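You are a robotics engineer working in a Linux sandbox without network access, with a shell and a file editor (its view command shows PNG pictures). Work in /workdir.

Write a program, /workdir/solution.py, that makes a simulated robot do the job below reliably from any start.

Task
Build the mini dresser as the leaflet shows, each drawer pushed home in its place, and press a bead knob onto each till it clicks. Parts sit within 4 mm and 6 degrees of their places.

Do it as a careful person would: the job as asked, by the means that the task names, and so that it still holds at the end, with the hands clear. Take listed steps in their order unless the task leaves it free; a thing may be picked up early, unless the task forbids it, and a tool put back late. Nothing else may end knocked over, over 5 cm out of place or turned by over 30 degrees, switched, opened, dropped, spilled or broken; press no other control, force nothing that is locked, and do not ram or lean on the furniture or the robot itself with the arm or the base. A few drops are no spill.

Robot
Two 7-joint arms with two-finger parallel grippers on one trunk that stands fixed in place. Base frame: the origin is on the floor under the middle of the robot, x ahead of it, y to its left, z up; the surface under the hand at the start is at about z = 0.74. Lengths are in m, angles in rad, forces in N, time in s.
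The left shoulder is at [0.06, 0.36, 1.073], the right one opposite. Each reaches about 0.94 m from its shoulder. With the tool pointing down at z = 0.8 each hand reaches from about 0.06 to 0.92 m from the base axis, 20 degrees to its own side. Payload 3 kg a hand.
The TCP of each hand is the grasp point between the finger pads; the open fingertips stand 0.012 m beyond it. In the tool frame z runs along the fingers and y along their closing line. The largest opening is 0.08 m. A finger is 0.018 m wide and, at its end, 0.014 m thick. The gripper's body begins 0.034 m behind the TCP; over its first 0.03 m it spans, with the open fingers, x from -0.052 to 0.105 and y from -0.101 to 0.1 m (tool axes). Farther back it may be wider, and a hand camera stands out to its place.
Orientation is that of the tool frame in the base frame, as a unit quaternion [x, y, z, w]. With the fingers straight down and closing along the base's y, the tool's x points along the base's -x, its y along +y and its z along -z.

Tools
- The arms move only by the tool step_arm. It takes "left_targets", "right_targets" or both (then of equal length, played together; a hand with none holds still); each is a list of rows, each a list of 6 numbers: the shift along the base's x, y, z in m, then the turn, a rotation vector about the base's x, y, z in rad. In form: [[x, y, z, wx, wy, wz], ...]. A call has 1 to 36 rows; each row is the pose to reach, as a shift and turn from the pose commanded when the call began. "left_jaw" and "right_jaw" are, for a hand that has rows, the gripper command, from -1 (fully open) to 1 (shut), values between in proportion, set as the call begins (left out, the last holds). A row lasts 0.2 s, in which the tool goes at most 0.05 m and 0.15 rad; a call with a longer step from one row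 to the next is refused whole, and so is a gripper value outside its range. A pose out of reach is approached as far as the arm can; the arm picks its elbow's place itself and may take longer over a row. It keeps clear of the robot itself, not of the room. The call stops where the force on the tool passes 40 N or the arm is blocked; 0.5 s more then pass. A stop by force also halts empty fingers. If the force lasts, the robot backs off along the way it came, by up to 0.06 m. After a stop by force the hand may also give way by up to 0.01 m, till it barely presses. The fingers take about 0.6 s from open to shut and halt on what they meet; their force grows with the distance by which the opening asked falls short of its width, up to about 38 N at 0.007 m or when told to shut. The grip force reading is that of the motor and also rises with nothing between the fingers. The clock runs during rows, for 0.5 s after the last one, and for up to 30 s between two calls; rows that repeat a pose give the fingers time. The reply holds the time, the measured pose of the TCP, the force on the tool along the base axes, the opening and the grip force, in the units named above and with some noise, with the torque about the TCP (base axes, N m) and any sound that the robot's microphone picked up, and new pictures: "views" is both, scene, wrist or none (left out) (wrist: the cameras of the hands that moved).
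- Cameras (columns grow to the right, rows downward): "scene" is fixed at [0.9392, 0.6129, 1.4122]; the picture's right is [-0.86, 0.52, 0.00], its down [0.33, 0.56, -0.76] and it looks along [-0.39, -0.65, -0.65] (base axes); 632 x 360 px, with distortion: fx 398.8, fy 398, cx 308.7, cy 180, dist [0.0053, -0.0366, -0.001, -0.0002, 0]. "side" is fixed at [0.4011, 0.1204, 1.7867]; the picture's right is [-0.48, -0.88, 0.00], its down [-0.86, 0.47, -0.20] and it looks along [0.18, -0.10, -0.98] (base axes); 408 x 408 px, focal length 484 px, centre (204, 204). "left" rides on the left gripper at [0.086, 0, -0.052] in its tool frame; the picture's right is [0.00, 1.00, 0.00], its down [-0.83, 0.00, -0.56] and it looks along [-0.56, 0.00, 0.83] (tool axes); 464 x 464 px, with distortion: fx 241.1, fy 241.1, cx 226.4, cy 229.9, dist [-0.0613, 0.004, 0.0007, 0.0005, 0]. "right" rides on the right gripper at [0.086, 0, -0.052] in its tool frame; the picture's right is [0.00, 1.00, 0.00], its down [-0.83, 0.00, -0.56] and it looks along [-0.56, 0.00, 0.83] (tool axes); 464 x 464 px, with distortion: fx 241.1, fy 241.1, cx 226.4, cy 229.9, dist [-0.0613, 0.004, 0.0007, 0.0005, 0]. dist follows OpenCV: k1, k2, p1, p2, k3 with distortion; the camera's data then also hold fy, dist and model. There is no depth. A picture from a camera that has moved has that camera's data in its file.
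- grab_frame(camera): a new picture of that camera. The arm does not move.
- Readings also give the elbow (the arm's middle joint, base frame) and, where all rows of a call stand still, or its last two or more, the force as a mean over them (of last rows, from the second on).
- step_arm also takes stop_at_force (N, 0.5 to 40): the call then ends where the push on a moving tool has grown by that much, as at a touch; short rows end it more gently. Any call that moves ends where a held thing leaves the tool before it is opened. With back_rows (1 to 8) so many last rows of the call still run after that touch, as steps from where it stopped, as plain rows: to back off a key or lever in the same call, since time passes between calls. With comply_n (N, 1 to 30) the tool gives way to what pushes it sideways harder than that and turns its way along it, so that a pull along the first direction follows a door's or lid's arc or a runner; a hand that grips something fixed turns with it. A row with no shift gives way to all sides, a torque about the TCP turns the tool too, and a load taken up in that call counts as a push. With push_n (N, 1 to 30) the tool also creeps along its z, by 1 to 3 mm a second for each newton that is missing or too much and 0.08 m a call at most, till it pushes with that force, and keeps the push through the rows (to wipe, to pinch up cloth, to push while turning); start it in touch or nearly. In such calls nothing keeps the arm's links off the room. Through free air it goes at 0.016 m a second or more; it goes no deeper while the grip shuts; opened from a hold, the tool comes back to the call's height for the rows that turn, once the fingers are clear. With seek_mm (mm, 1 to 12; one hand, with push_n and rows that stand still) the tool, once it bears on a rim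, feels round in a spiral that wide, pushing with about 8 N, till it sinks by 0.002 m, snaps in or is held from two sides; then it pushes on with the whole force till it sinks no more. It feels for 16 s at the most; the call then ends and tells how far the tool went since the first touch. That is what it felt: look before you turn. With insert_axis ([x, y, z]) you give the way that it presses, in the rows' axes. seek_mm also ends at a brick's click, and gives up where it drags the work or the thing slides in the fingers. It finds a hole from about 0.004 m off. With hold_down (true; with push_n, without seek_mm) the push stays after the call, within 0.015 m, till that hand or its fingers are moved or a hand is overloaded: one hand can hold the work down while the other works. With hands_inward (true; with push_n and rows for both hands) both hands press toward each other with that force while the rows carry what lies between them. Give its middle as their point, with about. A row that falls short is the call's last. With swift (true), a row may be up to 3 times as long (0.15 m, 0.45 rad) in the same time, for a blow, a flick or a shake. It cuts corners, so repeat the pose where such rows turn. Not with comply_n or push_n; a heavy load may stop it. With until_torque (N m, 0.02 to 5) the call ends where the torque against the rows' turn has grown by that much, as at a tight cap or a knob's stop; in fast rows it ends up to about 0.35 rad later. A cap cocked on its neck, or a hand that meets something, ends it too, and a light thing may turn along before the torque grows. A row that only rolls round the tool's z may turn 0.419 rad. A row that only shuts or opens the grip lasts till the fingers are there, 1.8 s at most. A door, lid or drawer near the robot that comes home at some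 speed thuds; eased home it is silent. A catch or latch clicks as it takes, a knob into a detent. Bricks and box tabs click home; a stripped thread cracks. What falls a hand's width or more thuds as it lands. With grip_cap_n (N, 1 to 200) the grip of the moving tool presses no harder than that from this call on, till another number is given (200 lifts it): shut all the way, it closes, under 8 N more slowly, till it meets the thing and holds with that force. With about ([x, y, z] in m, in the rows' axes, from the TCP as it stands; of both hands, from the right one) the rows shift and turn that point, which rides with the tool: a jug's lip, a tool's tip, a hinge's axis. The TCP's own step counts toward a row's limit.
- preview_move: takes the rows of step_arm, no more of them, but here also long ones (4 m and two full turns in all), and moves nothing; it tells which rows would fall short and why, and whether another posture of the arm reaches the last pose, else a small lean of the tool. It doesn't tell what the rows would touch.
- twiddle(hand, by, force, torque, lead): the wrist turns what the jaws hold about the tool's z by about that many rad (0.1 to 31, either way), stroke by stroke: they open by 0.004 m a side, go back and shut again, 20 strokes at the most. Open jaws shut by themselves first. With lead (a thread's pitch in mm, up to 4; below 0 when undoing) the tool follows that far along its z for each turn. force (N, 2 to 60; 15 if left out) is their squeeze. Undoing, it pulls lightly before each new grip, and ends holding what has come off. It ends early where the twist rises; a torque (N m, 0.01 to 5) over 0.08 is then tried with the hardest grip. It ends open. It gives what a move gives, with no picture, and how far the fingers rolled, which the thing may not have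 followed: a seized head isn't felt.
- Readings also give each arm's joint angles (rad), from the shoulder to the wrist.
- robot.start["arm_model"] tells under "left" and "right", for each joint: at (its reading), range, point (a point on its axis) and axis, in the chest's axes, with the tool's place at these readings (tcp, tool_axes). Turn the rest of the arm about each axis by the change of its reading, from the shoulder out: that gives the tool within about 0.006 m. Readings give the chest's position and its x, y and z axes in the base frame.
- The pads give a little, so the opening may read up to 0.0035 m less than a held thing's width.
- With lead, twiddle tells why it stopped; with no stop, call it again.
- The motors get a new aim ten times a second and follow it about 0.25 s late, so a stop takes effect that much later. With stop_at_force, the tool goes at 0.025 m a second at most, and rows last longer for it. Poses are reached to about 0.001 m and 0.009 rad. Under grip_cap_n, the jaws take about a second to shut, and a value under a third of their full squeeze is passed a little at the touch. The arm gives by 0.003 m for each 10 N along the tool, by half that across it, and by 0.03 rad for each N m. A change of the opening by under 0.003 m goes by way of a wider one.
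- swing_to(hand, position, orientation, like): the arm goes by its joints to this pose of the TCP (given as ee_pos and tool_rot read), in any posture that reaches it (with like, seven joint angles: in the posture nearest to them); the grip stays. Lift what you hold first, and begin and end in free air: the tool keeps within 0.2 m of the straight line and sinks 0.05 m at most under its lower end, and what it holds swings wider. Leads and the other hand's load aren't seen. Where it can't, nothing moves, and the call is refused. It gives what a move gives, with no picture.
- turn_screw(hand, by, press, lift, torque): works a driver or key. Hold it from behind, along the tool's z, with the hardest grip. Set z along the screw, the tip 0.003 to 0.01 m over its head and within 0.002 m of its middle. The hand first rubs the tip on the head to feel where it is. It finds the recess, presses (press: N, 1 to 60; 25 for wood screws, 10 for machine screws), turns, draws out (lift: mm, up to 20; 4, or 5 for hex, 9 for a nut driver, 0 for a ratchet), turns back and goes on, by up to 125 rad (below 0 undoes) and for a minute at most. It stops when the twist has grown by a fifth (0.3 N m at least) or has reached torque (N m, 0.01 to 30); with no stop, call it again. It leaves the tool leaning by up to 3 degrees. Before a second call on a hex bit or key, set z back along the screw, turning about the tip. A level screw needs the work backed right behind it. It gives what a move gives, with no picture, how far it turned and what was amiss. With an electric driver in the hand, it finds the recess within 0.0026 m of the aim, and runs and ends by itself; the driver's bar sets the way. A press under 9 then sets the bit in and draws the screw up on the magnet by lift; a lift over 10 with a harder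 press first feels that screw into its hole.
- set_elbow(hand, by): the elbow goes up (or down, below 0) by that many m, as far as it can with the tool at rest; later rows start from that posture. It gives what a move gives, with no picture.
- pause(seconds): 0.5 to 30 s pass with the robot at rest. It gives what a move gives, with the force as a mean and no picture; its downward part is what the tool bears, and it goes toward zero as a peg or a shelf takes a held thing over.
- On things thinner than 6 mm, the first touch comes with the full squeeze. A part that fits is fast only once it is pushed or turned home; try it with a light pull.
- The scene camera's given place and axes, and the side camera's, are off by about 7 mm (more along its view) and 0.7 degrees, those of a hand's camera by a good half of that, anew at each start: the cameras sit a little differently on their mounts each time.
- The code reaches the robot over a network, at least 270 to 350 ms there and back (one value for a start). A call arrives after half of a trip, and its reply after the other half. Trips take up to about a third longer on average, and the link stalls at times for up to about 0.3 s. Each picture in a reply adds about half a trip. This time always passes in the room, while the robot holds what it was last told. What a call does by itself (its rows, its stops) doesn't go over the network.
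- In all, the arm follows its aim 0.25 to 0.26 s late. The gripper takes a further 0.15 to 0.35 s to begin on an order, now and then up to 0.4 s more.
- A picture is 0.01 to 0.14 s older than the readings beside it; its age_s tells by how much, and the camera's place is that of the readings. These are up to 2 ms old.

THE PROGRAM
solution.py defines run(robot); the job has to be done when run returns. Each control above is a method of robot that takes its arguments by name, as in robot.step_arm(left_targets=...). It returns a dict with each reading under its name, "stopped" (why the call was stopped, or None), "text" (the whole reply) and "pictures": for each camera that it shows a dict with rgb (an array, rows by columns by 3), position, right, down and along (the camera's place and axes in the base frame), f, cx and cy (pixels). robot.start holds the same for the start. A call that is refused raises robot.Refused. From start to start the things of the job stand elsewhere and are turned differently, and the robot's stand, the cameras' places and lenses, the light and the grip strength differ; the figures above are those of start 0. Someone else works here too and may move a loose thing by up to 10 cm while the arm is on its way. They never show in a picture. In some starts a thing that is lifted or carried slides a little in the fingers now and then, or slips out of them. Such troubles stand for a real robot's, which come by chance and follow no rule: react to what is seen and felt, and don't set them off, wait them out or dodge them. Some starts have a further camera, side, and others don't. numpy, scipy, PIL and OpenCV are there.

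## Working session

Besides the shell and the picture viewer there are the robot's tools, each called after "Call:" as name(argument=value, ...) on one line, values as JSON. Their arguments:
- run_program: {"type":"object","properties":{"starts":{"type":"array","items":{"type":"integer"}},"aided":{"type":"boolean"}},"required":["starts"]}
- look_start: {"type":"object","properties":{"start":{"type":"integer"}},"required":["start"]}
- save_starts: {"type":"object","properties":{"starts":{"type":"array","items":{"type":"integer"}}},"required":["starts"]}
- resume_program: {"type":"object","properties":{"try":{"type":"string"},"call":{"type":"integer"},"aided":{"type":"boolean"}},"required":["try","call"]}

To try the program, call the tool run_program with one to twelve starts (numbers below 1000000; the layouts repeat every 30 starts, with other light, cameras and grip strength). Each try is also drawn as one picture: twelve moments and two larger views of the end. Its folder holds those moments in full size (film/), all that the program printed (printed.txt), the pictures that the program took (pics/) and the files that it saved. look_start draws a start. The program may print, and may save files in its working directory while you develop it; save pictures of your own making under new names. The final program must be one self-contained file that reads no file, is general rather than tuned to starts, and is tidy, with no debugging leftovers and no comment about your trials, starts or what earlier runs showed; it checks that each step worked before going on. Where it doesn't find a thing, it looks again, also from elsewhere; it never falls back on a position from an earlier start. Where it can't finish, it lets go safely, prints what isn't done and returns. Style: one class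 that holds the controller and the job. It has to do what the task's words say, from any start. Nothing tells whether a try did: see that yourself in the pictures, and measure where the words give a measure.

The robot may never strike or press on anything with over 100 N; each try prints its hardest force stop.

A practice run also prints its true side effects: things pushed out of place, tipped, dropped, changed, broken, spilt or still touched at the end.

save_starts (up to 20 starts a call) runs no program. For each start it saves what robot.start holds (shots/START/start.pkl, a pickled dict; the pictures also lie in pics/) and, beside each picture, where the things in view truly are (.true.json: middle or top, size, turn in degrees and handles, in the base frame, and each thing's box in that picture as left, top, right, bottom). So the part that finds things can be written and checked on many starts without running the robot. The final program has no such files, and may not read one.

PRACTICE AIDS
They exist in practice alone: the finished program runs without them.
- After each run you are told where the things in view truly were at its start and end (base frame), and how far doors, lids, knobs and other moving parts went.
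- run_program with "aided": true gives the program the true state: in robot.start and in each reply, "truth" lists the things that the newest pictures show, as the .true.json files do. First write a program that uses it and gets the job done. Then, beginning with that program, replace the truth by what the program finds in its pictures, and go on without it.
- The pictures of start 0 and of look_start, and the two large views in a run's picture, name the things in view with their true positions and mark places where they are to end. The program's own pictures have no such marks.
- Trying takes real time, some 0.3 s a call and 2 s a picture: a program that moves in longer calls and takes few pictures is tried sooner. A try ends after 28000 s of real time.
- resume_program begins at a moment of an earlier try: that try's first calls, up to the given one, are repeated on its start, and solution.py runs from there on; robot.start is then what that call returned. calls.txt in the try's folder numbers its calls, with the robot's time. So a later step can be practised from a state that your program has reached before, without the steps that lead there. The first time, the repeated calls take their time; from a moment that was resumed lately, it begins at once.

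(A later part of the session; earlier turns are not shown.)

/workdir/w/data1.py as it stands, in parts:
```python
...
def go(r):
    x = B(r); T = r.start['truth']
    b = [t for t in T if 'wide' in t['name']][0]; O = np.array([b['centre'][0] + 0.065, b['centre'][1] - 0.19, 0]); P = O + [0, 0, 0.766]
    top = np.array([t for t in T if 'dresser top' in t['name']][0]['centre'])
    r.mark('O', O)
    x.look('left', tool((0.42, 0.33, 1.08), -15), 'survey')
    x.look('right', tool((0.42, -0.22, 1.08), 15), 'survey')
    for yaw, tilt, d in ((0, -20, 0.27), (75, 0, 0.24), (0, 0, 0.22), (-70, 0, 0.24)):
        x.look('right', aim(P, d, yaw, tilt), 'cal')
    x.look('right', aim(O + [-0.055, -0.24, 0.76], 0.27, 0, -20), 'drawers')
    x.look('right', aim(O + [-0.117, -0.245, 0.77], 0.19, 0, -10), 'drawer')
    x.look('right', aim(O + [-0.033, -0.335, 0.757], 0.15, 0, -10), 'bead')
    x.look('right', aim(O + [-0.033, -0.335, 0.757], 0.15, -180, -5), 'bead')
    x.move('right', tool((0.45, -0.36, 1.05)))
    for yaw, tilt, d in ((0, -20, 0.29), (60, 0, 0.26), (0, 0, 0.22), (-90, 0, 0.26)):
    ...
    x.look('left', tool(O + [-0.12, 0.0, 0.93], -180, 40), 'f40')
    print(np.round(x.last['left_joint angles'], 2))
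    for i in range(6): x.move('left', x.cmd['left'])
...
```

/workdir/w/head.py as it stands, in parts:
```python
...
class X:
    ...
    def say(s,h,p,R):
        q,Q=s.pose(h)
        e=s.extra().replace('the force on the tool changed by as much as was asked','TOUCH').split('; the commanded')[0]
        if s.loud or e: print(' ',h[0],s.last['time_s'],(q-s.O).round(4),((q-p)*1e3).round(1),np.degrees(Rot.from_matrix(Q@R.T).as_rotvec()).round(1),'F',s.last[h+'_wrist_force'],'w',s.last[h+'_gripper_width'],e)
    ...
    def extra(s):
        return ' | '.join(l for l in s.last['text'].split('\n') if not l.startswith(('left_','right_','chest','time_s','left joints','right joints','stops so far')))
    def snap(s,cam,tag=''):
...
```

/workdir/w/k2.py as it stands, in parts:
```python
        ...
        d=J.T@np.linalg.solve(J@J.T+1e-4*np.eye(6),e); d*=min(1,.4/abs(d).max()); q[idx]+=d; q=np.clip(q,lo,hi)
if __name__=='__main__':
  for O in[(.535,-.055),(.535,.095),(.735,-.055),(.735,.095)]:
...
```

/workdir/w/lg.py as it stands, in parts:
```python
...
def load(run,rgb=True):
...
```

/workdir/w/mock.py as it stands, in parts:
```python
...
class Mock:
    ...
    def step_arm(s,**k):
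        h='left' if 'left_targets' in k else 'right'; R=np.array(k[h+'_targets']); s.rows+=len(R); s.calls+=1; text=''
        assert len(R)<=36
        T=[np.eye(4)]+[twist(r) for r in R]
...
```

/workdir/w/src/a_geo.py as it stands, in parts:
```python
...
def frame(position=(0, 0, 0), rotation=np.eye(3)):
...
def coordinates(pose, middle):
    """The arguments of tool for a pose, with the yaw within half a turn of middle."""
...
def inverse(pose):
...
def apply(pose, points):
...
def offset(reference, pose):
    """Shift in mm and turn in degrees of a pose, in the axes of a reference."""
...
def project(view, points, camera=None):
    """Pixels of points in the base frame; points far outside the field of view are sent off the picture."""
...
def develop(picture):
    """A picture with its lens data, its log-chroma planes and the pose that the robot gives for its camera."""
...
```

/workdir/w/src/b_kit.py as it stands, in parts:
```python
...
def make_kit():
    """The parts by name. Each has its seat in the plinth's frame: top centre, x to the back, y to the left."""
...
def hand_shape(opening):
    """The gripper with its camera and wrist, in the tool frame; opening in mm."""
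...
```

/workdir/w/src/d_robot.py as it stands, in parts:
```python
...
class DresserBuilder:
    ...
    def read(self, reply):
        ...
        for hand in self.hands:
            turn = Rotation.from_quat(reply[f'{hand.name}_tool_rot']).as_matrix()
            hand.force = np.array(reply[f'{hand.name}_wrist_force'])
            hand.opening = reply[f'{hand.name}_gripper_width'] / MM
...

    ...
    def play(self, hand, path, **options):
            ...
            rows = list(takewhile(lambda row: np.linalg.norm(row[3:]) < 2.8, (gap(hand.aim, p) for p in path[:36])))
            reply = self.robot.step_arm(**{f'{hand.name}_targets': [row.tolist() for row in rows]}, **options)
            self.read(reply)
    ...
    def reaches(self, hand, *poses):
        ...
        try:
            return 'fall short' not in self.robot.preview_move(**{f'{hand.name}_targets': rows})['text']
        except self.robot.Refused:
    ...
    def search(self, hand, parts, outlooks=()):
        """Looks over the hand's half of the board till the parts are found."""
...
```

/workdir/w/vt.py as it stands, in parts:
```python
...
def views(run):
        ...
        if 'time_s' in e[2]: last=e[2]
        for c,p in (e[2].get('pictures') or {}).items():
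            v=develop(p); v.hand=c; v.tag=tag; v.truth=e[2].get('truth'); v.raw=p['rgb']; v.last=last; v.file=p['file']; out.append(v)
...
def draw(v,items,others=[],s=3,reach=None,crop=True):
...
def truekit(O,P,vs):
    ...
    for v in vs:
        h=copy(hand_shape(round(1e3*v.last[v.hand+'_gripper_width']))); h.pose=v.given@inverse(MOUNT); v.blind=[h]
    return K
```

```bash
cd /workdir/w; cat > lv.py <<'EOF'
# lv.py run [regex of step] [-a all calls] [-f fits]
import sys,re
from vt import *
np.set_printoptions(suppress=True,precision=1,linewidth=200,formatter={'float':lambda x:'%.1f'%x})
def extra(t): return ' | '.join(l for l in t.split('\n') if not l.startswith(('left_','right_','chest','time_s','stops so far'))).replace('the force on the tool changed by as much as was asked','TOUCH').split('; the commanded')[0]
def show(run,pat='.',allc=False,fits=False):
    L=load(run,False); step='survey'; n=-1; P=np.eye(4); K=make_kit(); truth=None
    for e in L:
        if e[0]!='mark':
            n+=1; r=e[2]
            if r.get('pictures'): truth=r.get('truth')
            if not re.search(pat,step): continue
            t=r.get('refused') or extra(r.get('text',''))
            if e[0]=='step_arm':
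                h='left' if 'left_targets' in e[1] else 'right'
                if 'refused' in r: print('  #%d'%n,t); continue
                if allc or (t and 'TOUCH' not in t) :
                    T=frame(r[h+'_ee_pos'],Rot.from_quat(r[h+'_tool_rot']).as_matrix())
                    print('  #%d %.0fs %s r%d'%(n,r['time_s'],h[0],len(e[1][h+'_targets'])),coordinates(inverse(P)@T,-70 if h=='left' else 70),'F',np.array(r[h+'_wrist_force']),'w%.1f'%(r[h+'_gripper_width']*1e3),t[:230],('q '+str(np.round(r[h+'_joint angles'],2).tolist())) if t and 'TOUCH' not in t and 'heard' not in t else '')
            elif e[0]=='preview_move' and 'short' in t: print('  #%d preview'%n,t[:200])
            continue
        a=e[2]
        if a[0]=='step': step=a[1]
        if a[0] in('cal','fit') and a[1]=='plinth' and a[3] is not None: P=a[3]
        if not re.search(pat,step): continue
        if a[0] in('aim','view','anchor','short','mount'): continue
        if a[0] in('fit','spot','cal'):
            if fits or a[4]<0.4 or a[0]=='spot':
                ref=P@K[a[1]].seat; o=offset(ref,a[3]); tr=''
                if truth:
                    c=apply(a[3],(K[a[1]].corners.min(0)+K[a[1]].corners.max(0))/2); t=min(truth,key=lambda t:np.linalg.norm(t['centre']-c)); tr='err %s'%((c-t['centre'])*1e3)
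                print('   %s %s %.2f v%s'%(a[0],a[1],a[4],a[5]),'seat' if abs(o[:3]).max()<120 else 'at',o if abs(o[:3]).max()<120 else offset(P,a[3]),tr)
        else: print(('#%d '%n if a[0]=='step' else '   ')+' '.join(str(np.array(x)).replace('\n','') if not isinstance(x,(str,float,np.floating)) else ('%.2f'%x if not isinstance(x,str) else x) for x in a))
def pic(run,num,name=None,reach=None,s=2,kind=None):
    L=load(run,False); K=make_kit(); files={c:sorted(glob.glob('/workdir/runs/%s/pics/*_%s.png'%(run,c)),key=lambda f:int(os.path.basename(f).split('_')[0])) for c in('left','right')}
    pics={}; V=None; best=None
    for e in L:
        if e[0]!='mark':
            for c,p in (e[2].get('pictures') or {}).items():
                if c in files: pics[c]=(p,files[c].pop(0))
        elif e[2][0]=='view' and e[2][1]==num:
            a=e[2]; p,f=pics[a[2]]; p=dict(p,rgb=cv2.imread(f)[...,::-1].copy()); V=develop(p); V.raw=p['rgb']; V.camera=a[3]; V.file=f
            for pose,o in a[4]: b=copy(hand_shape(round(o))); b.pose=pose; V.blind.append(b)
        elif e[2][0]=='anchor' and e[2][1]==num: V.camera=e[2][2]
        elif e[2][0] in('fit','spot','cal') and num in e[2][5] and (name is None or e[2][1]==name): best=e[2]
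    if best:
        for k,p in best[6].items(): K[k].pose=p
        it=K[best[1]]; it.pose=best[3]; it.prior=best[2]
        return V,it,[k for k in K.values() if k.pose is not None and k is not it]
    return V,None,[]
def over(run,num,name=None,s=2,half=None,gain=1):
    V,it,oth=pic(run,num,name)
    im=draw(V,[it],oth,s=s) if it else cv2.resize(V.raw,None,fx=s,fy=s)
    if gain!=1: im=(255*(im/255.)**(1/gain)).astype(np.uint8)
    if half:
        c=np.clip(project(V,it.pose[None,:3,3])[0].astype(int),half,464-half); im=im[(c[1]-half)*s:(c[1]+half)*s,(c[0]-half)*s:(c[0]+half)*s]
    return im[::-1,::-1]
if __name__=='__main__':
    A=[a for a in sys.argv[1:] if a[0]!='-']
    show(A[0],A[1] if A[1:] else '.','-a' in sys.argv,'-f' in sys.argv)
EOF
python lv.py 013_start63 'surv|panel|shelf|top|drawer' -f | cut -c1-170
```

```text
  #1 2s l r6 [419.3 331.4 1078.6 -15.3 -0.0 -0.2] F [0.5 -0.2 0.8] w79.8 left joints allow a turn about the tool's z of: [4.363, -3.142] q [0.14, -0.6, -0.06, 2.62, -0.03
  #3 5s r r8 [420.2 -220.8 1081.0 14.9 -0.0 0.3] F [-0.2 0.7 -0.3] w79.9 right joints allow a turn about the tool's z of: [2.967, -4.712] q [0.23, -0.51, 0.13, 2.55, 0.08
  #5 13s r r14 [694.9 16.5 965.4 1.4 -18.5 0.0] F [0.3 1.0 -0.7] w79.9 right hand out of reach, approached as far as the arm can: row 12 (row 12: the arm is stretched; sh
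  #7 18s r r18 [710.7 -15.3 926.9 74.9 -0.1 0.2] F [0.5 -0.4 0.2] w79.9 right joints allow a turn about the tool's z of: [2.967, -3.142] q [0.27, 0.76, 0.3, 1.34, -0.23, 
  #9 23s r r15 [685.6 39.2 897.1 0.2 -0.1 0.1] F [0.1 0.0 0.3] w79.9 right joints allow a turn about the tool's z of: [1.745, -4.538] q [0.51, 0.8, 0.08, 1.32, -0.07, 1.0
  #11 27s r r14 [705.3 92.6 921.2 -70.2 -0.3 -0.2] F [-0.4 -0.1 0.0] w79.9 right joints allow a turn about the tool's z of: [0.349, -5.585] q [0.67, 1.01, -0.12, 0.89, 0.
   cal plinth 0.95 v[4, 5, 6, 7, 8] seat [0.0 0.0 0.0 0.0 0.0 0.0] err [-0.3 0.2 -1.6]
  #13 32s r r17 [-150.5 -340.2 248.9 19.9 0.2 -0.2] F [0.1 0.6 -0.7] w79.9 right joints allow a turn about the tool's z of: [2.269, -3.316] q [0.21, 0.01, -0.09, 2.22, -0
  #14 36s l r15 [-12.9 3.5 197.5 -0.6 -19.5 0.1] F [0.4 0.0 0.0] w79.8 left hand out of reach, approached as far as the arm can: row 14 (row 14: the arm is stretched; sho
  #16 40s l r16 [-27.3 -48.1 157.7 59.9 -0.1 -0.3] F [-0.1 -1.1 1.1] w79.8 left joints allow a turn about the tool's z of: [5.585, -0.698] q [0.57, 0.77, -0.08, 1.31, 0.0
  #18 44s l r12 [-40.9 -1.0 134.5 -0.4 0.2 -0.0] F [-0.8 0.1 0.5] w79.8 left joints allow a turn about the tool's z of: [4.538, -1.92] q [0.39, 0.68, 0.09, 1.53, -0.08, 0
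  #20 49s l r17 [-0.6 56.1 158.7 -89.7 0.2 0.1] F [0.6 -0.3 0.7] w79.8 left joints allow a turn about the tool's z of: [2.793, -3.491] q [0.1, 0.72, 0.35, 1.44, -0.27, 1.
   cal plinth 0.91 v[3, 9, 10, 11, 12] seat [0.0 0.0 0.0 0.0 0.0 0.0] err [-0.1 -0.0 -1.6]
  #22 54s l r17 [-44.0 129.8 159.3 -0.2 0.3 -0.1] F [0.2 -0.4 -0.4] w79.8 left joints allow a turn about the tool's z of: [4.363, -1.92] q [0.21, 0.49, 0.08, 1.78, -0.05,
   spot back panel 0.65 v[13] at [-64.6 189.9 38.6 0.0 0.0 90.0] err [0.4 -0.0 -2.1]
   spot left panel 0.55 v[13] at [25.7 190.2 38.3 0.0 0.0 0.1] err [0.8 -2.8 -2.4]
   spot right shelf 0.57 v[13] at [14.8 334.7 -5.7 -0.0 -0.0 -179.8] err [0.0 -0.4 -0.4]
  #24 60s l r10 [-44.8 237.6 191.1 -35.5 -8.1 5.6] F [-0.2 0.5 -0.5] w79.8 left joints allow a turn about the tool's z of: [3.665, -2.618] q [0.04, 0.47, 0.12, 1.7, -0.14
   spot top 0.81 v[14] at [-162.6 25.0 -13.4 -0.0 -0.0 -116.7] err [0.3 -0.9 -2.6]
   spot middle panel 0.60 v[14] at [25.2 139.3 38.3 0.0 0.0 -0.1] err [0.2 -3.8 -2.4]
   spot right panel 0.43 v[14] at [24.5 239.7 39.0 0.0 0.0 -0.0] err [-0.4 5.7 -1.6]
   spot left shelf 0.92 v[14] at [-110.0 334.6 -6.0 -0.0 -0.0 -179.9] err [0.2 -0.3 -0.7]
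#25 step back panel 0
  #27 67s l r13 [-95.2 214.5 142.3 -89.8 -0.0 0.3] F [0.1 0.5 0.0] w24.3 left joints allow a turn about the tool's z of: [2.793, -4.014] q [-0.11, 0.35, 0.29, 2.07, -0.15
   fit back panel 0.88 v[15] at [-65.1 189.2 38.4 -0.3 -0.1 90.0] err [-0.1 -0.8 -2.2]
  #29 68s l r2 [-66.0 214.6 122.2 -90.1 0.3 -0.3] F [0.2 -0.6 0.1] w24.3 left joints allow a turn about the tool's z of: [2.793, -4.014] q [-0.1, 0.46, 0.27, 1.96, -0.17,
  #30 72s l r10 [-64.5 214.0 77.3 -90.1 0.4 -0.2] F [0.3 -0.4 0.2] w24.3 left joints allow a turn about the tool's z of: [2.793, -4.014] q [-0.08, 0.55, 0.25, 1.96, -0.21
  #31 73s l r2 [-65.2 213.9 77.2 -89.8 0.3 -0.3] F [0.0 0.3 0.3] w4.9 left joints allow a turn about the tool's z of: [2.793, -4.014] q [-0.08, 0.55, 0.25, 1.96, -0.21, 0
  #32 75s l r4 [-65.6 214.3 104.7 -89.6 0.4 -0.2] F [0.3 -0.6 -0.4] w4.9 left joints allow a turn about the tool's z of: [2.793, -4.014] q [-0.09, 0.49, 0.26, 1.96, -0.19
  #33 79s r r17 [-158.5 -227.5 206.1 59.5 18.2 28.1] F [0.1 0.1 -0.7] w79.9 right joints allow a turn about the tool's z of: [3.491, -2.094] q [0.31, 0.03, 0.02, 2.42, 1.
  #34 82s l r12 [42.0 11.3 110.4 -90.0 0.2 -0.1] F [-0.5 -0.3 -0.5] w4.9 left joints allow a turn about the tool's z of: [2.793, -3.316] q [0.25, 1.01, 0.26, 1.04, -0.25,
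   fit plinth 0.66 v[16] seat [0.0 0.0 0.0 0.0 0.0 0.0] err [-0.1 -0.1 -1.6]
   fit back panel 0.78 v[16, 17] seat [-13.1 -0.7 29.3 -0.4 -0.1 0.1] err [0.1 -0.2 -1.4]
   slid back panel [0.5 0.4 0.1 -0.1 -0.3 0.0]
  #37 85s l r2 [42.0 24.8 101.6 -90.0 -0.2 -0.0] F [0.6 -1.2 -0.7] w4.9 left joints allow a turn about the tool's z of: [2.793, -3.491] q [0.23, 1.0, 0.26, 1.08, -0.25, 1
   lower back panel [-0.5 -0.6 0.3 0.1 -0.2 -0.0] [-0.4 0.2 -0.5]
  #39 90s l r2 [42.2 23.9 81.5 -90.0 -0.2 -0.1] F [0.1 0.7 0.4] w23.6 left joints allow a turn about the tool's z of: [2.793, -3.491] q [0.23, 1.03, 0.26, 1.07, -0.25, 1.
  #40 92s l r4 [42.1 23.9 136.6 -90.0 -0.2 -0.1] F [0.9 0.6 -0.4] w23.6 left joints allow a turn about the tool's z of: [2.618, -3.491] q [0.22, 0.96, 0.27, 1.06, -0.24, 
   fit plinth 0.83 v[18] seat [0.0 0.0 0.0 0.0 0.0 0.0] err [-0.0 -0.1 -1.6]
   fit back panel 0.69 v[18, 19] seat [-0.4 0.2 -0.1 -0.1 -0.1 0.1] err [-0.7 -0.5 -1.7]
#42 step right panel 0
  #44 98s l r18 [14.3 109.5 141.5 -0.3 4.9 -0.1] F [0.8 -0.3 0.1] w23.6 left joints allow a turn about the tool's z of: [4.363, -2.094] q [0.3, 0.66, -0.01, 1.56, -0.02, 
   fit right panel 0.91 v[20] at [28.5 141.5 37.4 1.0 -1.8 -0.4] err [3.9 1.4 -3.2]
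  #46 100s l r2 [17.2 141.4 119.7 -0.4 6.9 0.9] F [-0.2 -0.9 -1.2] w23.6 left joints allow a turn about the tool's z of: [4.363, -2.269] q [0.28, 0.66, -0.03, 1.62, -0.04
  #47 103s l r10 [17.5 138.7 76.1 -0.4 6.9 0.9] F [0.4 0.2 -0.4] w23.6 left joints allow a turn about the tool's z of: [4.363, -2.269] q [0.28, 0.74, -0.03, 1.61, -0.04, 
  #48 105s l r2 [17.5 138.7 76.3 -0.4 6.9 0.9] F [0.0 0.2 0.0] w4.8 left joints allow a turn about the tool's z of: [4.363, -2.269] q [0.28, 0.74, -0.03, 1.61, -0.04, 0.6
  #49 106s l r4 [17.1 140.3 104.0 -0.4 6.9 0.9] F [-0.2 -0.4 -0.9] w4.8 left joints allow a turn about the tool's z of: [4.363, -2.269] q [0.28, 0.69, -0.03, 1.62, -0.04,
  #50 107s r r1 [-158.2 -227.5 206.5 59.6 18.1 28.1] F [-0.1 -0.2 0.2] w79.9 right joints allow a turn about the tool's z of: [3.491, -2.094] q [0.31, 0.03, 0.03, 2.42, 1
  #51 110s l r10 [-29.7 -60.2 110.9 -0.1 5.2 0.0] F [-0.8 -0.1 0.2] w4.8 left joints allow a turn about the tool's z of: [4.538, -1.745] q [0.53, 0.8, 0.0, 1.41, -0.07, 0
   fit plinth 0.81 v[21] seat [0.0 0.0 0.0 0.0 0.0 0.0] err [0.6 -0.1 -1.6]
   fit right panel 0.85 v[21, 22] seat [-18.7 -0.2 29.4 0.0 1.4 -0.1] err [0.8 -0.8 -2.3]
   slid right panel [-2.8 -0.4 1.0 0.1 1.7 0.1]
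  #54 113s l r3 [-13.5 -59.0 98.7 -0.2 6.8 -0.4] F [-0.3 0.0 -0.6] w4.8 left joints allow a turn about the tool's z of: [4.538, -1.745] q [0.52, 0.85, -0.0, 1.35, -0.07, 
   lower right panel [0.2 -1.0 -1.0 -0.1 -0.1 -0.1] [-0.6 0.3 0.0]
  #56 118s l r2 [-12.5 -60.8 80.3 -0.2 6.8 -0.2] F [-0.1 -0.1 0.0] w23.6 left joints allow a turn about the tool's z of: [4.538, -1.745] q [0.53, 0.89, -0.0, 1.33, -0.07,
  #57 120s l r4 [-11.5 -61.6 135.5 -0.2 6.9 -0.4] F [0.3 -0.4 -0.9] w23.6 left joints allow a turn about the tool's z of: [4.538, -1.745] q [0.52, 0.81, 0.0, 1.32, -0.07,
   fit plinth 0.83 v[23] seat [0.0 0.0 0.0 0.0 0.0 0.0] err [0.8 0.4 -1.6]
   fit right panel 0.83 v[23, 24] seat [0.4 -1.0 -0.1 -0.1 -0.1 0.1] err [1.1 -0.1 -1.8]
#59 step middle panel 0
  #61 124s l r8 [15.5 160.4 142.5 0.4 5.2 0.1] F [0.6 0.5 0.6] w23.6 left joints allow a turn about the tool's z of: [4.363, -2.269] q [0.24, 0.62, -0.02, 1.62, -0.01, 0.
   fit middle panel 0.70 v[25] at [25.7 190.1 37.9 0.2 -0.5 -0.1] err [1.8 0.5 -2.7]
  #63 126s l r2 [15.2 189.7 123.2 -0.1 5.2 0.6] F [0.2 -0.3 -0.7] w23.6 left joints allow a turn about the tool's z of: [4.363, -2.269] q [0.21, 0.64, -0.03, 1.66, -0.02,
  #64 129s l r10 [14.6 189.4 76.7 -0.1 5.2 0.7] F [0.6 -0.8 0.9] w23.6 left joints allow a turn about the tool's z of: [4.363, -2.269] q [0.21, 0.72, -0.03, 1.66, -0.02, 
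  #65 131s l r2 [14.6 189.3 77.1 -0.1 5.7 0.6] F [0.1 0.1 -0.3] w4.9 left joints allow a turn about the tool's z of: [4.363, -2.269] q [0.21, 0.71, -0.03, 1.66, -0.02, 0.
  #66 132s l r4 [15.4 189.1 104.9 -0.1 5.7 0.6] F [-0.5 0.2 -0.5] w4.9 left joints allow a turn about the tool's z of: [4.363, -2.269] q [0.21, 0.66, -0.03, 1.66, -0.02, 
  #67 133s r r1 [-158.4 -226.9 206.4 59.6 18.1 28.1] F [-0.1 -0.9 0.6] w79.9 right joints allow a turn about the tool's z of: [3.491, -2.094] q [0.31, 0.04, 0.03, 2.42, 1
  #68 136s l r10 [-27.9 0.4 111.6 -0.0 5.0 -0.1] F [-0.8 0.4 0.6] w4.9 left joints allow a turn about the tool's z of: [4.538, -1.92] q [0.45, 0.71, 0.01, 1.56, -0.06, 0.
   fit plinth 0.85 v[26] seat [0.0 0.0 0.0 0.0 0.0 0.0] err [0.3 0.4 -1.6]
   fit middle panel 0.75 v[26, 27] seat [-12.9 0.2 30.3 -0.2 1.0 -0.1] err [0.5 -0.4 -1.3]
   slid middle panel [-0.8 -0.4 1.2 0.0 1.0 0.0]
  #71 139s l r2 [-15.4 0.8 99.5 -0.1 6.3 0.1] F [-1.0 -0.3 -0.5] w4.9 left joints allow a turn about the tool's z of: [4.538, -1.92] q [0.45, 0.76, -0.0, 1.52, -0.07, 0.7
  #72 142s l r11 [-15.4 0.3 81.2 -0.2 6.2 0.1] F [0.3 0.7 3.5] w4.9 left joints allow a turn about the tool's z of: [4.538, -1.92] q [0.46, 0.79, -0.0, 1.51, -0.07, 0.74,
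   lower middle panel [-0.2 0.2 0.1 0.2 -0.1 -0.2] [0.3 0.7 3.5]
  #73 144s l r2 [-16.5 0.2 79.2 0.2 6.2 0.1] F [0.0 -0.1 -0.6] w24.0 left joints allow a turn about the tool's z of: [4.538, -1.92] q [0.46, 0.79, -0.0, 1.52, -0.07, 0.74
  #74 146s l r4 [-15.4 0.3 134.1 0.1 6.2 0.1] F [0.2 0.0 -0.1] w24.0 left joints allow a turn about the tool's z of: [4.538, -1.92] q [0.45, 0.7, -0.0, 1.51, -0.06, 0.83,
   fit plinth 0.81 v[28] seat [0.0 0.0 0.0 0.0 0.0 0.0] err [0.7 0.0 -1.6]
   fit middle panel 0.54 v[28, 29] seat [0.1 -0.1 0.6 0.1 -0.4 0.1] err [0.8 -0.1 -1.1]
#76 step left panel 0
  #78 150s l r8 [13.9 208.7 142.3 -0.1 4.8 -0.3] F [-0.4 0.4 0.0] w24.0 left joints allow a turn about the tool's z of: [4.189, -2.269] q [0.17, 0.59, -0.02, 1.67, 0.0, 0
   fit left panel 0.77 v[30] at [26.5 240.4 37.7 0.2 -0.5 -0.3] err [2.0 0.4 -3.0]
  #80 152s l r2 [16.6 240.0 122.9 -0.2 5.3 0.1] F [0.4 -0.3 -0.3] w24.0 left joints allow a turn about the tool's z of: [4.189, -2.443] q [0.13, 0.62, -0.02, 1.69, 0.0, 0
  #81 155s l r10 [15.8 240.3 75.9 -0.0 5.4 0.2] F [0.1 -0.2 -0.4] w24.0 left joints allow a turn about the tool's z of: [4.189, -2.443] q [0.13, 0.7, -0.02, 1.7, 0.0, 0.6
  #82 157s l r2 [15.7 240.3 75.8 -0.0 5.4 0.2] F [0.3 0.6 -0.2] w4.8 left joints allow a turn about the tool's z of: [4.189, -2.443] q [0.13, 0.7, -0.02, 1.7, 0.0, 0.66, 
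  #83 158s l r4 [15.5 240.5 104.3 -0.2 5.4 0.2] F [-0.4 0.4 0.6] w4.8 left joints allow a turn about the tool's z of: [4.189, -2.443] q [0.13, 0.65, -0.02, 1.7, 0.0, 0.7,
  #84 159s r r1 [-158.6 -226.3 206.5 59.4 18.2 28.1] F [0.0 -0.1 0.4] w79.9 right joints allow a turn about the tool's z of: [3.491, -2.094] q [0.31, 0.04, 0.03, 2.42, 1.
  #85 162s l r7 [-28.7 58.4 109.4 0.1 4.9 -0.2] F [0.5 -0.2 0.1] w4.8 left joints allow a turn about the tool's z of: [4.538, -2.094] q [0.38, 0.64, -0.0, 1.68, -0.04, 0.
   fit plinth 0.86 v[31] seat [0.0 0.0 0.0 0.0 0.0 0.0] err [0.7 0.2 -1.6]
   fit left panel 0.69 v[31, 32] seat [-14.1 -2.4 28.9 -0.3 0.5 0.1] err [0.6 -0.7 -1.7]
   slid left panel [-0.5 -0.5 0.8 -0.0 0.4 0.0]
  #88 164s l r2 [-15.3 61.5 98.1 0.1 5.5 0.2] F [0.0 -1.0 0.0] w4.8 left joints allow a turn about the tool's z of: [4.538, -2.094] q [0.38, 0.69, -0.01, 1.63, -0.05, 0.7
  #89 167s l r10 [-15.3 61.1 79.8 0.1 5.6 0.2] F [1.0 -0.6 3.2] w4.8 left joints allow a turn about the tool's z of: [4.538, -2.094] q [0.38, 0.72, -0.01, 1.63, -0.05, 0.
   lower left panel [-0.1 0.9 -0.6 0.2 -0.2 0.1] [1.0 -0.6 3.2]
  #90 169s l r2 [-15.3 61.0 77.6 0.1 5.6 0.2] F [0.4 -0.1 -0.2] w23.8 left joints allow a turn about the tool's z of: [4.538, -2.094] q [0.38, 0.73, -0.01, 1.63, -0.05, 0
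  #91 170s l r4 [-15.2 61.0 132.9 0.1 5.6 0.2] F [0.5 -0.2 0.4] w23.8 left joints allow a turn about the tool's z of: [4.538, -2.094] q [0.38, 0.64, -0.01, 1.63, -0.05, 0
   fit plinth 0.82 v[33] seat [0.0 0.0 0.0 0.0 0.0 0.0] err [0.7 0.2 -1.6]
   fit left panel 0.53 v[33, 34] seat [-0.4 0.4 -0.4 0.1 -0.1 0.1] err [0.3 0.1 -2.1]
#93 step right shelf 0
  #95 176s l r14 [-147.5 334.7 63.9 -0.2 13.8 -0.0] F [-0.1 0.3 -0.1] w78.4 left joints allow a turn about the tool's z of: [4.538, -2.967] q [-0.0, 0.35, -0.02, 2.44, 0.
   fit right shelf 0.91 v[35] at [-110.3 334.4 -6.0 -0.0 -0.1 -0.0] err [0.4 -0.4 -0.6]
  #97 178s l r1 [-147.4 334.1 43.6 -0.2 14.1 0.1] F [0.4 0.1 0.4] w78.4 left joints allow a turn about the tool's z of: [4.538, -2.967] q [-0.02, 0.41, -0.0, 2.43, 0.11, 
  #98 181s l r10 [-148.6 334.0 -2.1 -0.1 14.1 -0.0] F [-0.5 0.0 -0.1] w78.4 left joints allow a turn about the tool's z of: [4.538, -3.142] q [-0.04, 0.54, 0.02, 2.4, 0.1
  #99 183s l r2 [-148.6 334.1 -2.1 -0.1 14.1 -0.0] F [0.4 0.3 0.0] w53.6 left joints allow a turn about the tool's z of: [4.538, -3.142] q [-0.04, 0.54, 0.02, 2.4, 0.11, 
  #100 184s l r2 [-148.7 334.2 13.2 -0.1 14.1 -0.0] F [0.2 0.0 -0.3] w53.6 left joints allow a turn about the tool's z of: [4.538, -3.142] q [-0.04, 0.5, 0.02, 2.41, 0.11
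  #101 185s r r1 [-158.9 -226.8 206.4 59.5 18.2 28.1] F [-0.4 0.1 0.8] w79.9 right joints allow a turn about the tool's z of: [3.491, -2.094] q [0.31, 0.04, 0.03, 2.42, 1
  #102 188s l r13 [-141.7 -31.5 53.2 -0.1 14.1 -0.0] F [0.4 0.1 -0.2] w53.6 left joints allow a turn about the tool's z of: [4.887, -2.094] q [0.93, 0.62, -0.34, 2.03, 0.
   fit plinth 0.67 v[36] seat [0.0 0.0 0.0 0.0 0.0 0.0] err [6.5 -0.0 -53.6]
   fit right shelf 0.91 v[36, 37] seat [-100.1 -0.9 2.9 0.1 0.3 0.7] err [0.8 -0.0 -1.2]
   slid right shelf [0.4 -0.0 -0.4 0.1 0.5 0.8]
   fit middle panel 0.69 v[36, 37] seat [-0.0 0.2 0.6 0.1 -0.4 0.2] err [1.4 0.2 -1.1]
   fit right panel 0.84 v[36, 37] seat [-0.1 -0.9 -0.1 0.1 -0.1 0.1] err [1.3 -0.4 -1.8]
   sway right shelf [0.1 -0.9]
  #105 192s l r2 [-129.8 -30.4 52.2 -0.7 14.6 -0.3] F [-0.4 0.0 -0.9] w53.6 left joints allow a turn about the tool's z of: [4.887, -2.094] q [0.92, 0.64, -0.34, 1.99, 0.
  #106 196s l r17 [-64.5 -29.5 53.0 -0.7 14.6 -0.3] F [0.0 0.4 0.1] w53.6 left joints allow a turn about the tool's z of: [4.712, -2.094] q [0.81, 0.76, -0.3, 1.76, 0.16,
   enter right shelf [-22.2 0.6 3.0 -0.0 -0.1 0.1] [0.0 0.4 0.1]
  #107 197s l r2 [-64.6 -30.2 50.4 -0.7 14.6 -0.3] F [-0.2 0.2 -0.8] w53.6 left joints allow a turn about the tool's z of: [4.712, -2.094] q [0.81, 0.76, -0.3, 1.75, 0.16
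  #108 198s l r2 [-64.6 -30.2 50.3 -0.7 14.7 -0.3] F [0.1 0.6 0.0] w67.7 left joints allow a turn about the tool's z of: [4.712, -2.094] q [0.81, 0.76, -0.3, 1.75, 0.16, 
  #109 200s l r4 [-99.8 -29.9 50.8 -0.7 14.7 -0.3] F [0.0 -0.9 0.2] w67.7 left joints allow a turn about the tool's z of: [4.887, -2.094] q [0.87, 0.7, -0.32, 1.89, 0.15,
< truncated lines 119-265 >
...-30.2 24.0 -180.1 40.0 -0.0] F [-0.3 -0.2 0.8] w3.7 left joints allow a turn about the tool's z of: [2.443, -3.316] q [0.29, 0.82, 0.23, 1.72, -1
   home teal drawer [-0.8 0.1 -0.3 -0.0 -0.0 0.1] [-0.3 -0.2 0.8] 3.70
  #231 430s l r2 [-59.8 -30.2 24.0 -179.9 40.0 0.2] F [-0.2 -0.3 -0.1] w13.5 left joints allow a turn about the tool's z of: [2.443, -3.316] q [0.29, 0.82, 0.23, 1.72, -1
  #232 432s l r3 [-88.8 -30.9 25.5 -179.9 40.0 0.2] F [-0.7 -0.2 -0.3] w13.5 left joints allow a turn about the tool's z of: [2.618, -3.665] q [0.3, 0.76, 0.23, 1.82, -1.
  #233 433s l r3 [-150.6 -29.1 26.9 -180.1 40.1 -0.0] F [-0.1 -0.6 -0.5] w13.5 left joints allow a turn about the tool's z of: [2.793, -3.491] q [0.34, 0.65, 0.24, 2.0, -
   fit plinth 0.65 v[59] seat [0.0 0.0 0.0 0.0 0.0 0.0] err [6.6 -30.3 -31.6]
   fit teal drawer 0.89 v[59] seat [0.6 0.1 -0.7 -0.1 -0.4 -0.3] err [1.0 0.6 -2.4]
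#234 step orange drawer 0
  #235 437s l r10 [-140.0 209.1 165.2 -180.1 40.0 -0.0] F [-0.5 0.1 0.6] w13.5 left joints allow a turn about the tool's z of: [3.491, -3.142] q [0.03, 0.18, 0.04, 2.29, 
  #237 440s r r6 [-117.6 -155.1 71.5 0.4 -0.0 0.1] F [0.5 -0.2 0.1] w76.2 right joints allow a turn about the tool's z of: [2.269, -4.712] q [0.61, 0.54, -0.19, 1.98, 0.1
   fit orange drawer 0.77 v[60] at [-117.5 -155.9 2.9 0.0 0.7 0.2] err [0.4 -0.1 -1.8]
  #239 441s r r1 [-117.7 -155.7 51.9 0.4 -0.6 0.1] F [1.0 0.4 0.7] w76.2 right joints allow a turn about the tool's z of: [2.269, -4.712] q [0.6, 0.58, -0.18, 1.97, 0.18,
  #240 444s r r10 [-118.2 -155.9 6.1 0.4 -0.7 0.1] F [0.2 -0.3 -0.3] w76.2 right joints allow a turn about the tool's z of: [2.269, -4.712] q [0.58, 0.68, -0.16, 1.94, 0.
  #241 446s r r2 [-118.1 -156.0 6.2 0.4 -0.6 0.1] F [0.2 -0.5 0.0] w51.7 right joints allow a turn about the tool's z of: [2.269, -4.712] q [0.58, 0.68, -0.16, 1.94, 0.2,
  #242 448s r r2 [-117.3 -156.0 21.0 0.4 -0.6 0.1] F [-0.2 -0.5 -0.6] w51.7 right joints allow a turn about the tool's z of: [2.269, -4.712] q [0.58, 0.65, -0.16, 1.95, 0
  #243 450s r r6 [-161.9 -0.1 27.5 0.3 -0.2 -0.0] F [0.3 0.5 0.2] w51.7 right joints allow a turn about the tool's z of: [1.92, -4.887] q [0.8, 0.73, -0.14, 1.78, 0.16, 0
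  #244 452s r r6 [-160.6 -0.8 12.0 -0.3 -0.2 0.0] F [-0.7 -0.3 -1.1] w51.7 right joints allow a turn about the tool's z of: [1.92, -4.887] q [0.79, 0.76, -0.13, 1.76, 0.1
  #245 454s r r5 [-160.4 0.3 6.4 -0.3 0.1 0.2] F [1.0 -0.1 2.4] w51.7 right joints allow a turn about the tool's z of: [1.92, -4.887] q [0.79, 0.77, -0.13, 1.76, 0.16, 0.
  #246 455s r r2 [-160.8 0.3 4.8 -0.3 0.1 0.1] F [-0.7 -0.2 -0.3] w75.8 right joints allow a turn about the tool's z of: [1.92, -4.887] q [0.79, 0.78, -0.13, 1.76, 0.16, 
  #247 457s r r4 [-160.2 0.2 56.3 -0.3 0.1 0.1] F [-0.5 0.2 -0.1] w75.8 right joints allow a turn about the tool's z of: [1.92, -4.887] q [0.8, 0.67, -0.15, 1.79, 0.14, 0
  #248 460s r r11 [-130.3 -291.1 169.8 -0.3 0.1 0.2] F [0.1 0.2 0.2] w75.8 right joints allow a turn about the tool's z of: [2.443, -3.84] q [0.52, 0.22, -0.32, 2.18, 0.1
  #250 462s l r8 [-194.9 0.8 72.1 -180.2 40.3 -0.1] F [0.4 -1.0 0.3] w79.5 left joints allow a turn about the tool's z of: [2.793, -2.967] q [0.32, 0.44, 0.26, 2.22, -1.8
   fit orange drawer 0.70 v[61] at [-158.9 0.9 3.2 -0.0 -1.2 -0.2] err [1.0 0.6 -1.5]
  #252 464s l r1 [-193.4 0.2 52.4 -180.4 41.2 -0.5] F [-0.2 0.5 0.3] w79.5 left joints allow a turn about the tool's z of: [2.967, -2.967] q [0.32, 0.49, 0.26, 2.19, -1.9
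  #253 467s l r10 [-194.1 1.6 7.0 -180.6 41.1 -0.6] F [1.7 0.9 0.2] w79.5 left joints allow a turn about the tool's z of: [4.363, -3.491] q [0.33, 0.6, 0.26, 2.14, -2.08,
  #254 469s l r2 [-194.0 1.6 7.1 -180.6 41.1 -0.3] F [-0.8 0.7 -0.2] w53.8 left joints allow a turn about the tool's z of: [4.363, -3.491] q [0.31, 0.61, 0.28, 2.15, -2.0
  #255 471s l r2 [-194.5 1.3 21.3 -180.6 41.1 -0.3] F [-0.5 0.5 0.0] w53.8 left joints allow a turn about the tool's z of: [4.363, -3.491] q [0.31, 0.57, 0.28, 2.16, -2.0
  #256 472s l r3 [-152.4 31.1 78.0 -179.9 40.1 -0.2] F [-0.2 -0.6 0.3] w53.8 left joints allow a turn about the tool's z of: [2.793, -3.665] q [0.24, 0.46, 0.24, 2.15, -1
   fit plinth 0.43 v[62] seat [0.0 0.0 0.0 0.0 0.0 0.0] err [6.6 -30.5 -31.6]
   fit orange drawer 0.55 v[62] seat [-111.2 1.0 3.9 -0.0 2.4 -0.1] err [0.3 0.9 -1.8]
   slid orange drawer [-0.1 0.3 0.3 0.2 2.6 -0.3]
   fit middle panel 0.76 v[62] seat [-0.2 0.5 0.5 -0.1 -0.4 -0.1] err [-0.6 1.0 -1.1]
   fit left panel 0.66 v[62] seat [-0.4 0.5 -0.4 -0.0 -0.1 0.2] err [-0.8 0.5 -2.1]
   sway orange drawer [0.6 0.4]
  #258 475s l r3 [-137.1 30.3 74.4 -179.9 42.6 -0.2] F [-0.1 -0.5 0.1] w53.8 left joints allow a turn about the tool's z of: [4.189, -3.665] q [0.24, 0.5, 0.23, 2.11, -1.
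  #259 479s l r19 [-64.3 31.0 73.9 -179.7 42.6 -0.1] F [-0.3 -0.7 -1.0] w53.8 left joints allow a turn about the tool's z of: [2.618, -3.665] q [0.22, 0.63, 0.2, 1.89, -1
   enter orange drawer [-23.0 0.8 1.2 -0.1 0.1 -0.1] [-0.3 -0.7 -1.0]
  #260 481s l r2 [-64.3 30.9 74.0 -179.7 42.6 -0.1] F [0.1 -0.2 0.8] w68.6 left joints allow a turn about the tool's z of: [2.618, -3.665] q [0.22, 0.63, 0.2, 1.89, -1.86
  #261 482s l r3 [-88.9 30.4 73.3 -179.9 42.7 -0.2] F [-0.1 -0.1 0.7] w68.6 left joints allow a turn about the tool's z of: [4.014, -3.142] q [0.23, 0.59, 0.21, 1.97, -1.
  #262 484s l r1 [-92.9 30.6 73.1 -179.6 40.0 0.5] F [-0.3 1.2 0.2] w15.5 left joints allow a turn about the tool's z of: [2.618, -3.665] q [0.22, 0.58, 0.2, 1.98, -1.8, 
  #263 486s l r7 [-67.7 30.9 73.6 -179.6 40.0 0.5] F [0.2 0.5 0.5] w15.5 left joints allow a turn about the tool's z of: [2.443, -3.316] q [0.22, 0.63, 0.2, 1.9, -1.74, 0
  #264 488s l r2 [-67.7 30.8 73.6 -179.6 40.0 0.5] F [-0.9 -0.2 -1.1] w3.7 left joints allow a turn about the tool's z of: [2.443, -3.316] q [0.22, 0.63, 0.2, 1.9, -1.74,
  #265 489s l r1 [-67.0 30.7 73.7 -179.6 40.0 0.5] F [0.0 -0.7 0.1] w3.7 left joints allow a turn about the tool's z of: [2.443, -3.316] q [0.22, 0.63, 0.2, 1.9, -1.74, 0
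   home orange drawer [-3.1 0.9 -3.0 0.3 -0.0 -0.1] [1.4 0.4 0.4] 3.70
  #267 493s l r3 [-66.7 30.8 73.8 -179.6 40.0 0.5] F [-0.4 -0.5 1.4] w3.7 left joints allow a turn about the tool's z of: [2.443, -3.316] q [0.22, 0.63, 0.2, 1.9, -1.74, 
   home orange drawer [-5.1 -0.1 -4.6 0.3 0.1 -0.1] [0.2 1.1 0.9] 3.70
  #269 495s l r2 [-67.6 30.2 73.7 -180.1 40.0 -0.1] F [0.0 -0.5 0.0] w3.7 left joints allow a turn about the tool's z of: [2.443, -3.316] q [0.22, 0.63, 0.2, 1.9, -1.75, 
   home orange drawer [-2.1 0.7 -1.8 -0.1 -0.0 0.0] [0.1 0.2 0.7] 3.70
  #271 500s l r5 [-65.9 31.9 73.6 -180.0 40.0 0.0] F [0.3 -0.1 -1.3] w3.7 left joints allow a turn about the tool's z of: [2.443, -3.316] q [0.21, 0.63, 0.19, 1.9, -1.75,
   home orange drawer [-2.9 -0.9 -2.8 -0.1 -0.0 0.0] [0.4 -0.1 1.5] 3.70
  #273 504s l r4 [-66.1 29.4 73.1 -180.1 40.0 -0.1] F [-1.0 -0.4 0.5] w3.7 left joints allow a turn about the tool's z of: [2.443, -3.316] q [0.22, 0.63, 0.2, 1.9, -1.75,
  #274 507s l r11 [-59.4 29.7 73.7 -180.0 40.0 0.0] F [0.7 0.0 0.3] w3.2 left joints allow a turn about the tool's z of: [2.443, -3.316] q [0.21, 0.64, 0.19, 1.87, -1.73,
   home orange drawer [-0.4 1.4 -0.7 0.0 -0.0 0.1] [0.7 0.0 0.3] 3.20
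  #275 508s l r2 [-59.4 29.7 73.7 -180.1 40.0 -0.1] F [0.4 0.1 -1.3] w14.5 left joints allow a turn about the tool's z of: [2.443, -3.316] q [0.21, 0.64, 0.19, 1.87, -1.7
  #276 510s l r3 [-89.3 29.2 73.8 -180.1 40.1 -0.1] F [-0.9 -0.9 -0.2] w14.5 left joints allow a turn about the tool's z of: [2.618, -3.665] q [0.23, 0.59, 0.2, 1.96, -1.
  #277 511s l r3 [-150.3 30.9 65.6 -180.1 40.1 -0.1] F [-0.6 -0.4 -1.0] w14.5 left joints allow a turn about the tool's z of: [4.189, -3.665] q [0.26, 0.49, 0.22, 2.13, -
   fit plinth 0.50 v[63] seat [0.0 0.0 0.0 0.0 0.0 0.0] err [6.5 30.4 -31.6]
   fit orange drawer 0.65 v[63] seat [1.0 -0.8 -0.6 -0.0 -0.2 -0.6] err [0.3 0.9 -2.3]
#278 step blue drawer 0
  #279 515s l r7 [-139.5 208.3 166.6 -180.2 40.0 -0.2] F [-0.5 0.1 0.8] w14.5 left joints allow a turn about the tool's z of: [3.491, -3.142] q [0.02, 0.18, 0.05, 2.3, -2
  #281 517s r r6 [5.4 -246.7 71.6 -0.4 0.0 0.1] F [0.4 -0.8 -0.3] w75.8 right joints allow a turn about the tool's z of: [2.269, -4.189] q [0.42, 0.77, -0.22, 1.57, 0.22,
   fit blue drawer 0.67 v[64] at [7.4 -245.7 2.9 0.1 0.6 0.1] err [0.4 -0.3 -1.8]
  #283 519s r r1 [6.2 -246.8 50.2 -0.4 -0.3 0.2] F [-0.3 -0.5 -0.1] w75.8 right joints allow a turn about the tool's z of: [2.269, -4.189] q [0.41, 0.81, -0.22, 1.56, 0.2
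  #284 522s r r10 [6.9 -246.5 6.1 0.2 -0.5 0.2] F [0.1 0.9 0.0] w75.8 right joints allow a turn about the tool's z of: [2.269, -4.189] q [0.39, 0.9, -0.19, 1.52, 0.23, 0.
  #285 524s r r2 [7.9 -246.3 6.7 0.2 -0.5 0.3] F [-0.1 -0.1 1.1] w51.6 right joints allow a turn about the tool's z of: [2.269, -4.189] q [0.39, 0.9, -0.19, 1.52, 0.23, 0
  #286 525s r r2 [7.2 -246.3 21.2 0.2 -0.5 0.2] F [-0.1 0.0 -0.4] w51.6 right joints allow a turn about the tool's z of: [2.269, -4.189] q [0.39, 0.87, -0.2, 1.53, 0.22, 
  #287 529s r r16 [-159.9 -0.3 28.6 -0.0 0.0 0.1] F [-0.7 0.2 0.1] w51.6 right joints allow a turn about the tool's z of: [1.92, -4.887] q [0.83, 0.73, -0.17, 1.77, 0.19,
  #288 531s r r6 [-159.2 0.1 12.4 -0.0 0.0 0.1] F [0.0 -0.5 -0.1] w51.6 right joints allow a turn about the tool's z of: [1.92, -4.887] q [0.82, 0.76, -0.16, 1.76, 0.2, 0
  #290 535s r r2 [-160.0 0.4 6.8 -0.0 0.0 0.1] F [-0.6 0.0 0.3] w75.7 right joints allow a turn about the tool's z of: [1.92, -4.887] q [0.82, 0.78, -0.16, 1.76, 0.2, 0.6
  #291 536s r r4 [-158.4 -0.5 57.1 -0.0 0.0 0.1] F [0.7 -0.3 0.0] w75.7 right joints allow a turn about the tool's z of: [1.92, -4.887] q [0.83, 0.67, -0.18, 1.78, 0.18, 
  #292 540s r r11 [-130.3 -289.8 171.1 -0.0 -0.0 -0.2] F [0.5 -0.5 1.1] w75.7 right joints allow a turn about the tool's z of: [2.443, -3.84] q [0.52, 0.22, -0.32, 2.18, 
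  #294 542s l r8 [-196.8 -2.5 73.2 -180.1 40.0 -0.2] F [-0.6 0.3 0.7] w79.9 left joints allow a turn about the tool's z of: [2.793, -2.967] q [0.31, 0.43, 0.27, 2.22, -1.
   fit blue drawer 0.74 v[65] at [-159.5 0.9 3.0 0.2 -1.2 0.1] err [0.3 0.3 -1.7]
  #296 544s l r1 [-192.9 1.0 51.1 -180.2 41.2 0.1] F [0.6 -0.7 1.0] w79.9 left joints allow a turn about the tool's z of: [2.967, -2.967] q [0.32, 0.49, 0.26, 2.19, -1.96
  #297 547s l r10 [-193.2 2.0 6.0 -180.3 41.1 -0.0] F [0.0 0.1 0.1] w79.9 left joints allow a turn about the tool's z of: [4.363, -3.491] q [0.33, 0.61, 0.26, 2.14, -2.06
  #298 549s l r2 [-193.2 1.9 6.2 -179.5 41.1 0.5] F [0.5 -0.7 -0.2] w53.8 left joints allow a turn about the tool's z of: [4.363, -3.491] q [0.33, 0.61, 0.26, 2.14, -2.05
  #299 550s l r2 [-192.9 1.8 20.2 -179.5 41.1 0.5] F [0.0 0.2 -0.6] w53.8 left joints allow a turn about the tool's z of: [4.363, -3.491] q [0.33, 0.57, 0.26, 2.16, -2.02
  #300 552s l r3 [-149.2 -29.3 77.2 -180.1 39.9 0.2] F [0.0 -0.3 0.0] w53.8 left joints allow a turn about the tool's z of: [2.618, -3.142] q [0.32, 0.53, 0.26, 2.05, -1.
   fit plinth 0.40 v[66] seat [0.0 0.0 0.0 0.0 0.0 0.0] err [6.7 -29.5 -31.6]
   fit blue drawer 0.58 v[66] seat [-109.7 -0.4 3.4 -0.2 0.6 -0.1] err [0.8 0.1 -1.3]
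   slid blue drawer [0.2 0.1 0.3 -0.3 0.5 -0.3]
   fit middle panel 0.02 v[66] seat [-0.2 0.5 0.5 -0.1 -0.4 -0.1] err [-0.4 2.0 -1.1]
   fit right panel 0.82 v[66] seat [-0.3 -0.8 -0.1 0.0 -0.1 0.1] err [-0.7 1.2 -1.8]
   sway blue drawer [0.6 -0.9]
  #302 554s l r2 [-137.8 -31.3 74.7 -179.9 40.3 0.2] F [-0.2 0.0 0.1] w53.8 left joints allow a turn about the tool's z of: [2.618, -3.142] q [0.32, 0.56, 0.26, 2.02, -1.
  #303 559s l r19 [-63.3 -29.9 74.9 -179.8 40.3 0.3] F [0.1 0.4 -1.0] w53.8 left joints allow a turn about the tool's z of: [2.269, -3.316] q [0.28, 0.69, 0.24, 1.8, -1.6
   enter blue drawer [-23.6 0.5 1.3 -0.2 0.2 -0.1] [0.1 0.4 -1.0]
  #304 560s l r2 [-63.5 -29.9 74.8 -179.9 40.3 0.2] F [0.7 0.7 0.2] w68.4 left joints allow a turn about the tool's z of: [2.269, -3.316] q [0.28, 0.69, 0.24, 1.8, -1.63,
  #305 562s l r3 [-89.2 -31.3 74.9 -179.9 40.3 0.2] F [0.4 -0.1 0.0] w68.4 left joints allow a turn about the tool's z of: [2.443, -3.142] q [0.3, 0.64, 0.24, 1.88, -1.67
  #306 563s l r1 [-94.2 -31.5 73.7 -179.8 40.1 0.3] F [-0.4 -0.2 0.1] w16.0 left joints allow a turn about the tool's z of: [2.443, -3.142] q [0.3, 0.64, 0.24, 1.89, -1.6
  #307 566s l r7 [-67.6 -31.5 73.1 -179.8 40.1 0.3] F [-0.3 -0.4 -0.7] w16.0 left joints allow a turn about the tool's z of: [2.269, -3.316] q [0.29, 0.69, 0.24, 1.81, -1
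  #308 567s l r2 [-67.6 -31.4 73.3 -179.8 40.1 0.3] F [1.2 0.3 -0.9] w3.7 left joints allow a turn about the tool's z of: [2.269, -3.316] q [0.29, 0.69, 0.24, 1.81, -1.62
  #309 568s l r1 [-67.6 -30.3 73.2 -179.8 40.1 0.3] F [1.0 0.2 0.2] w3.7 left joints allow a turn about the tool's z of: [2.269, -3.316] q [0.29, 0.69, 0.23, 1.81, -1.62,
   home blue drawer [-4.6 0.2 -4.2 0.2 0.1 -0.1] [-0.7 -0.5 0.0] 3.70
  #311 572s l r2 [-66.7 -29.3 73.2 -179.9 40.1 0.2] F [0.3 -2.0 0.6] w3.7 left joints allow a turn about the tool's z of: [2.269, -3.316] q [0.28, 0.69, 0.23, 1.81, -1.62
   home blue drawer [-5.3 -0.5 -4.2 0.2 0.1 -0.1] [-0.9 -0.3 0.7] 3.70
  #313 575s l r2 [-65.6 -31.1 73.1 -179.8 40.1 0.3] F [-0.3 0.7 -0.8] w3.7 left joints allow a turn about the tool's z of: [2.269, -3.316] q [0.29, 0.69, 0.23, 1.81, -1.6
  #314 578s l r11 [-58.4 -31.5 73.4 -179.9 40.1 0.1] F [-0.4 -0.3 0.4] w3.7 left joints allow a turn about the tool's z of: [2.269, -3.316] q [0.28, 0.71, 0.24, 1.78, -1.
   home blue drawer [0.2 1.2 0.2 0.1 0.1 -0.0] [-0.4 -0.3 0.4] 3.70
  #315 580s l r2 [-58.4 -31.5 73.4 -179.8 40.1 0.3] F [-0.1 0.8 0.1] w13.8 left joints allow a turn about the tool's z of: [2.269, -3.316] q [0.28, 0.71, 0.24, 1.78, -1.6
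  #316 581s l r3 [-88.5 -30.9 72.1 -179.9 40.2 0.1] F [0.6 -0.2 -0.8] w13.8 left joints allow a turn about the tool's z of: [2.443, -3.142] q [0.3, 0.65, 0.23, 1.87, -1.6
  #317 582s l r3 [-149.0 -30.0 67.5 -179.8 40.2 0.3] F [-0.8 0.4 -0.3] w13.8 left joints allow a turn about the tool's z of: [2.618, -3.142] q [0.34, 0.55, 0.24, 2.04, -1
   fit plinth 0.64 v[67] seat [0.0 0.0 0.0 0.0 0.0 0.0] err [7.1 -30.4 -31.6]
   fit blue drawer 0.89 v[67] seat [1.3 0.7 -0.7 -0.1 1.0 0.1] err [1.4 0.1 -2.4]
  #319 586s l r9 [-137.9 209.9 164.9 -180.2 40.1 -0.0] F [0.9 -0.1 -0.9] w13.8 left joints allow a turn about the tool's z of: [3.491, -3.142] q [0.03, 0.18, 0.04, 2.29, 
  #320 588s r r4 [-61.8 -333.6 99.7 0.0 -9.9 -0.2] F [1.0 -0.2 -0.3] w79.6 right joints allow a turn about the tool's z of: [2.443, -4.189] q [0.37, 0.58, -0.29, 1.79, 0.
   spot pink knob 0.69 v[68] at [-95.5 -335.1 -9.8 0.0 0.0 -1.5] err [-0.3 0.2 -1.5]
   spot teal knob 0.66 v[68] at [-35.4 -335.2 -10.2 0.0 0.0 -0.8] err [-0.2 0.3 -1.8]
   spot orange knob 0.64 v[68] at [-155.5 -334.9 -9.8 0.0 0.0 0.4] err [-0.2 0.1 -1.4]
   spot blue knob 0.52 v[68] at [28.2 -335.4 -10.0 -0.0 -0.0 -93.1] err [3.4 0.3 -1.7]
```

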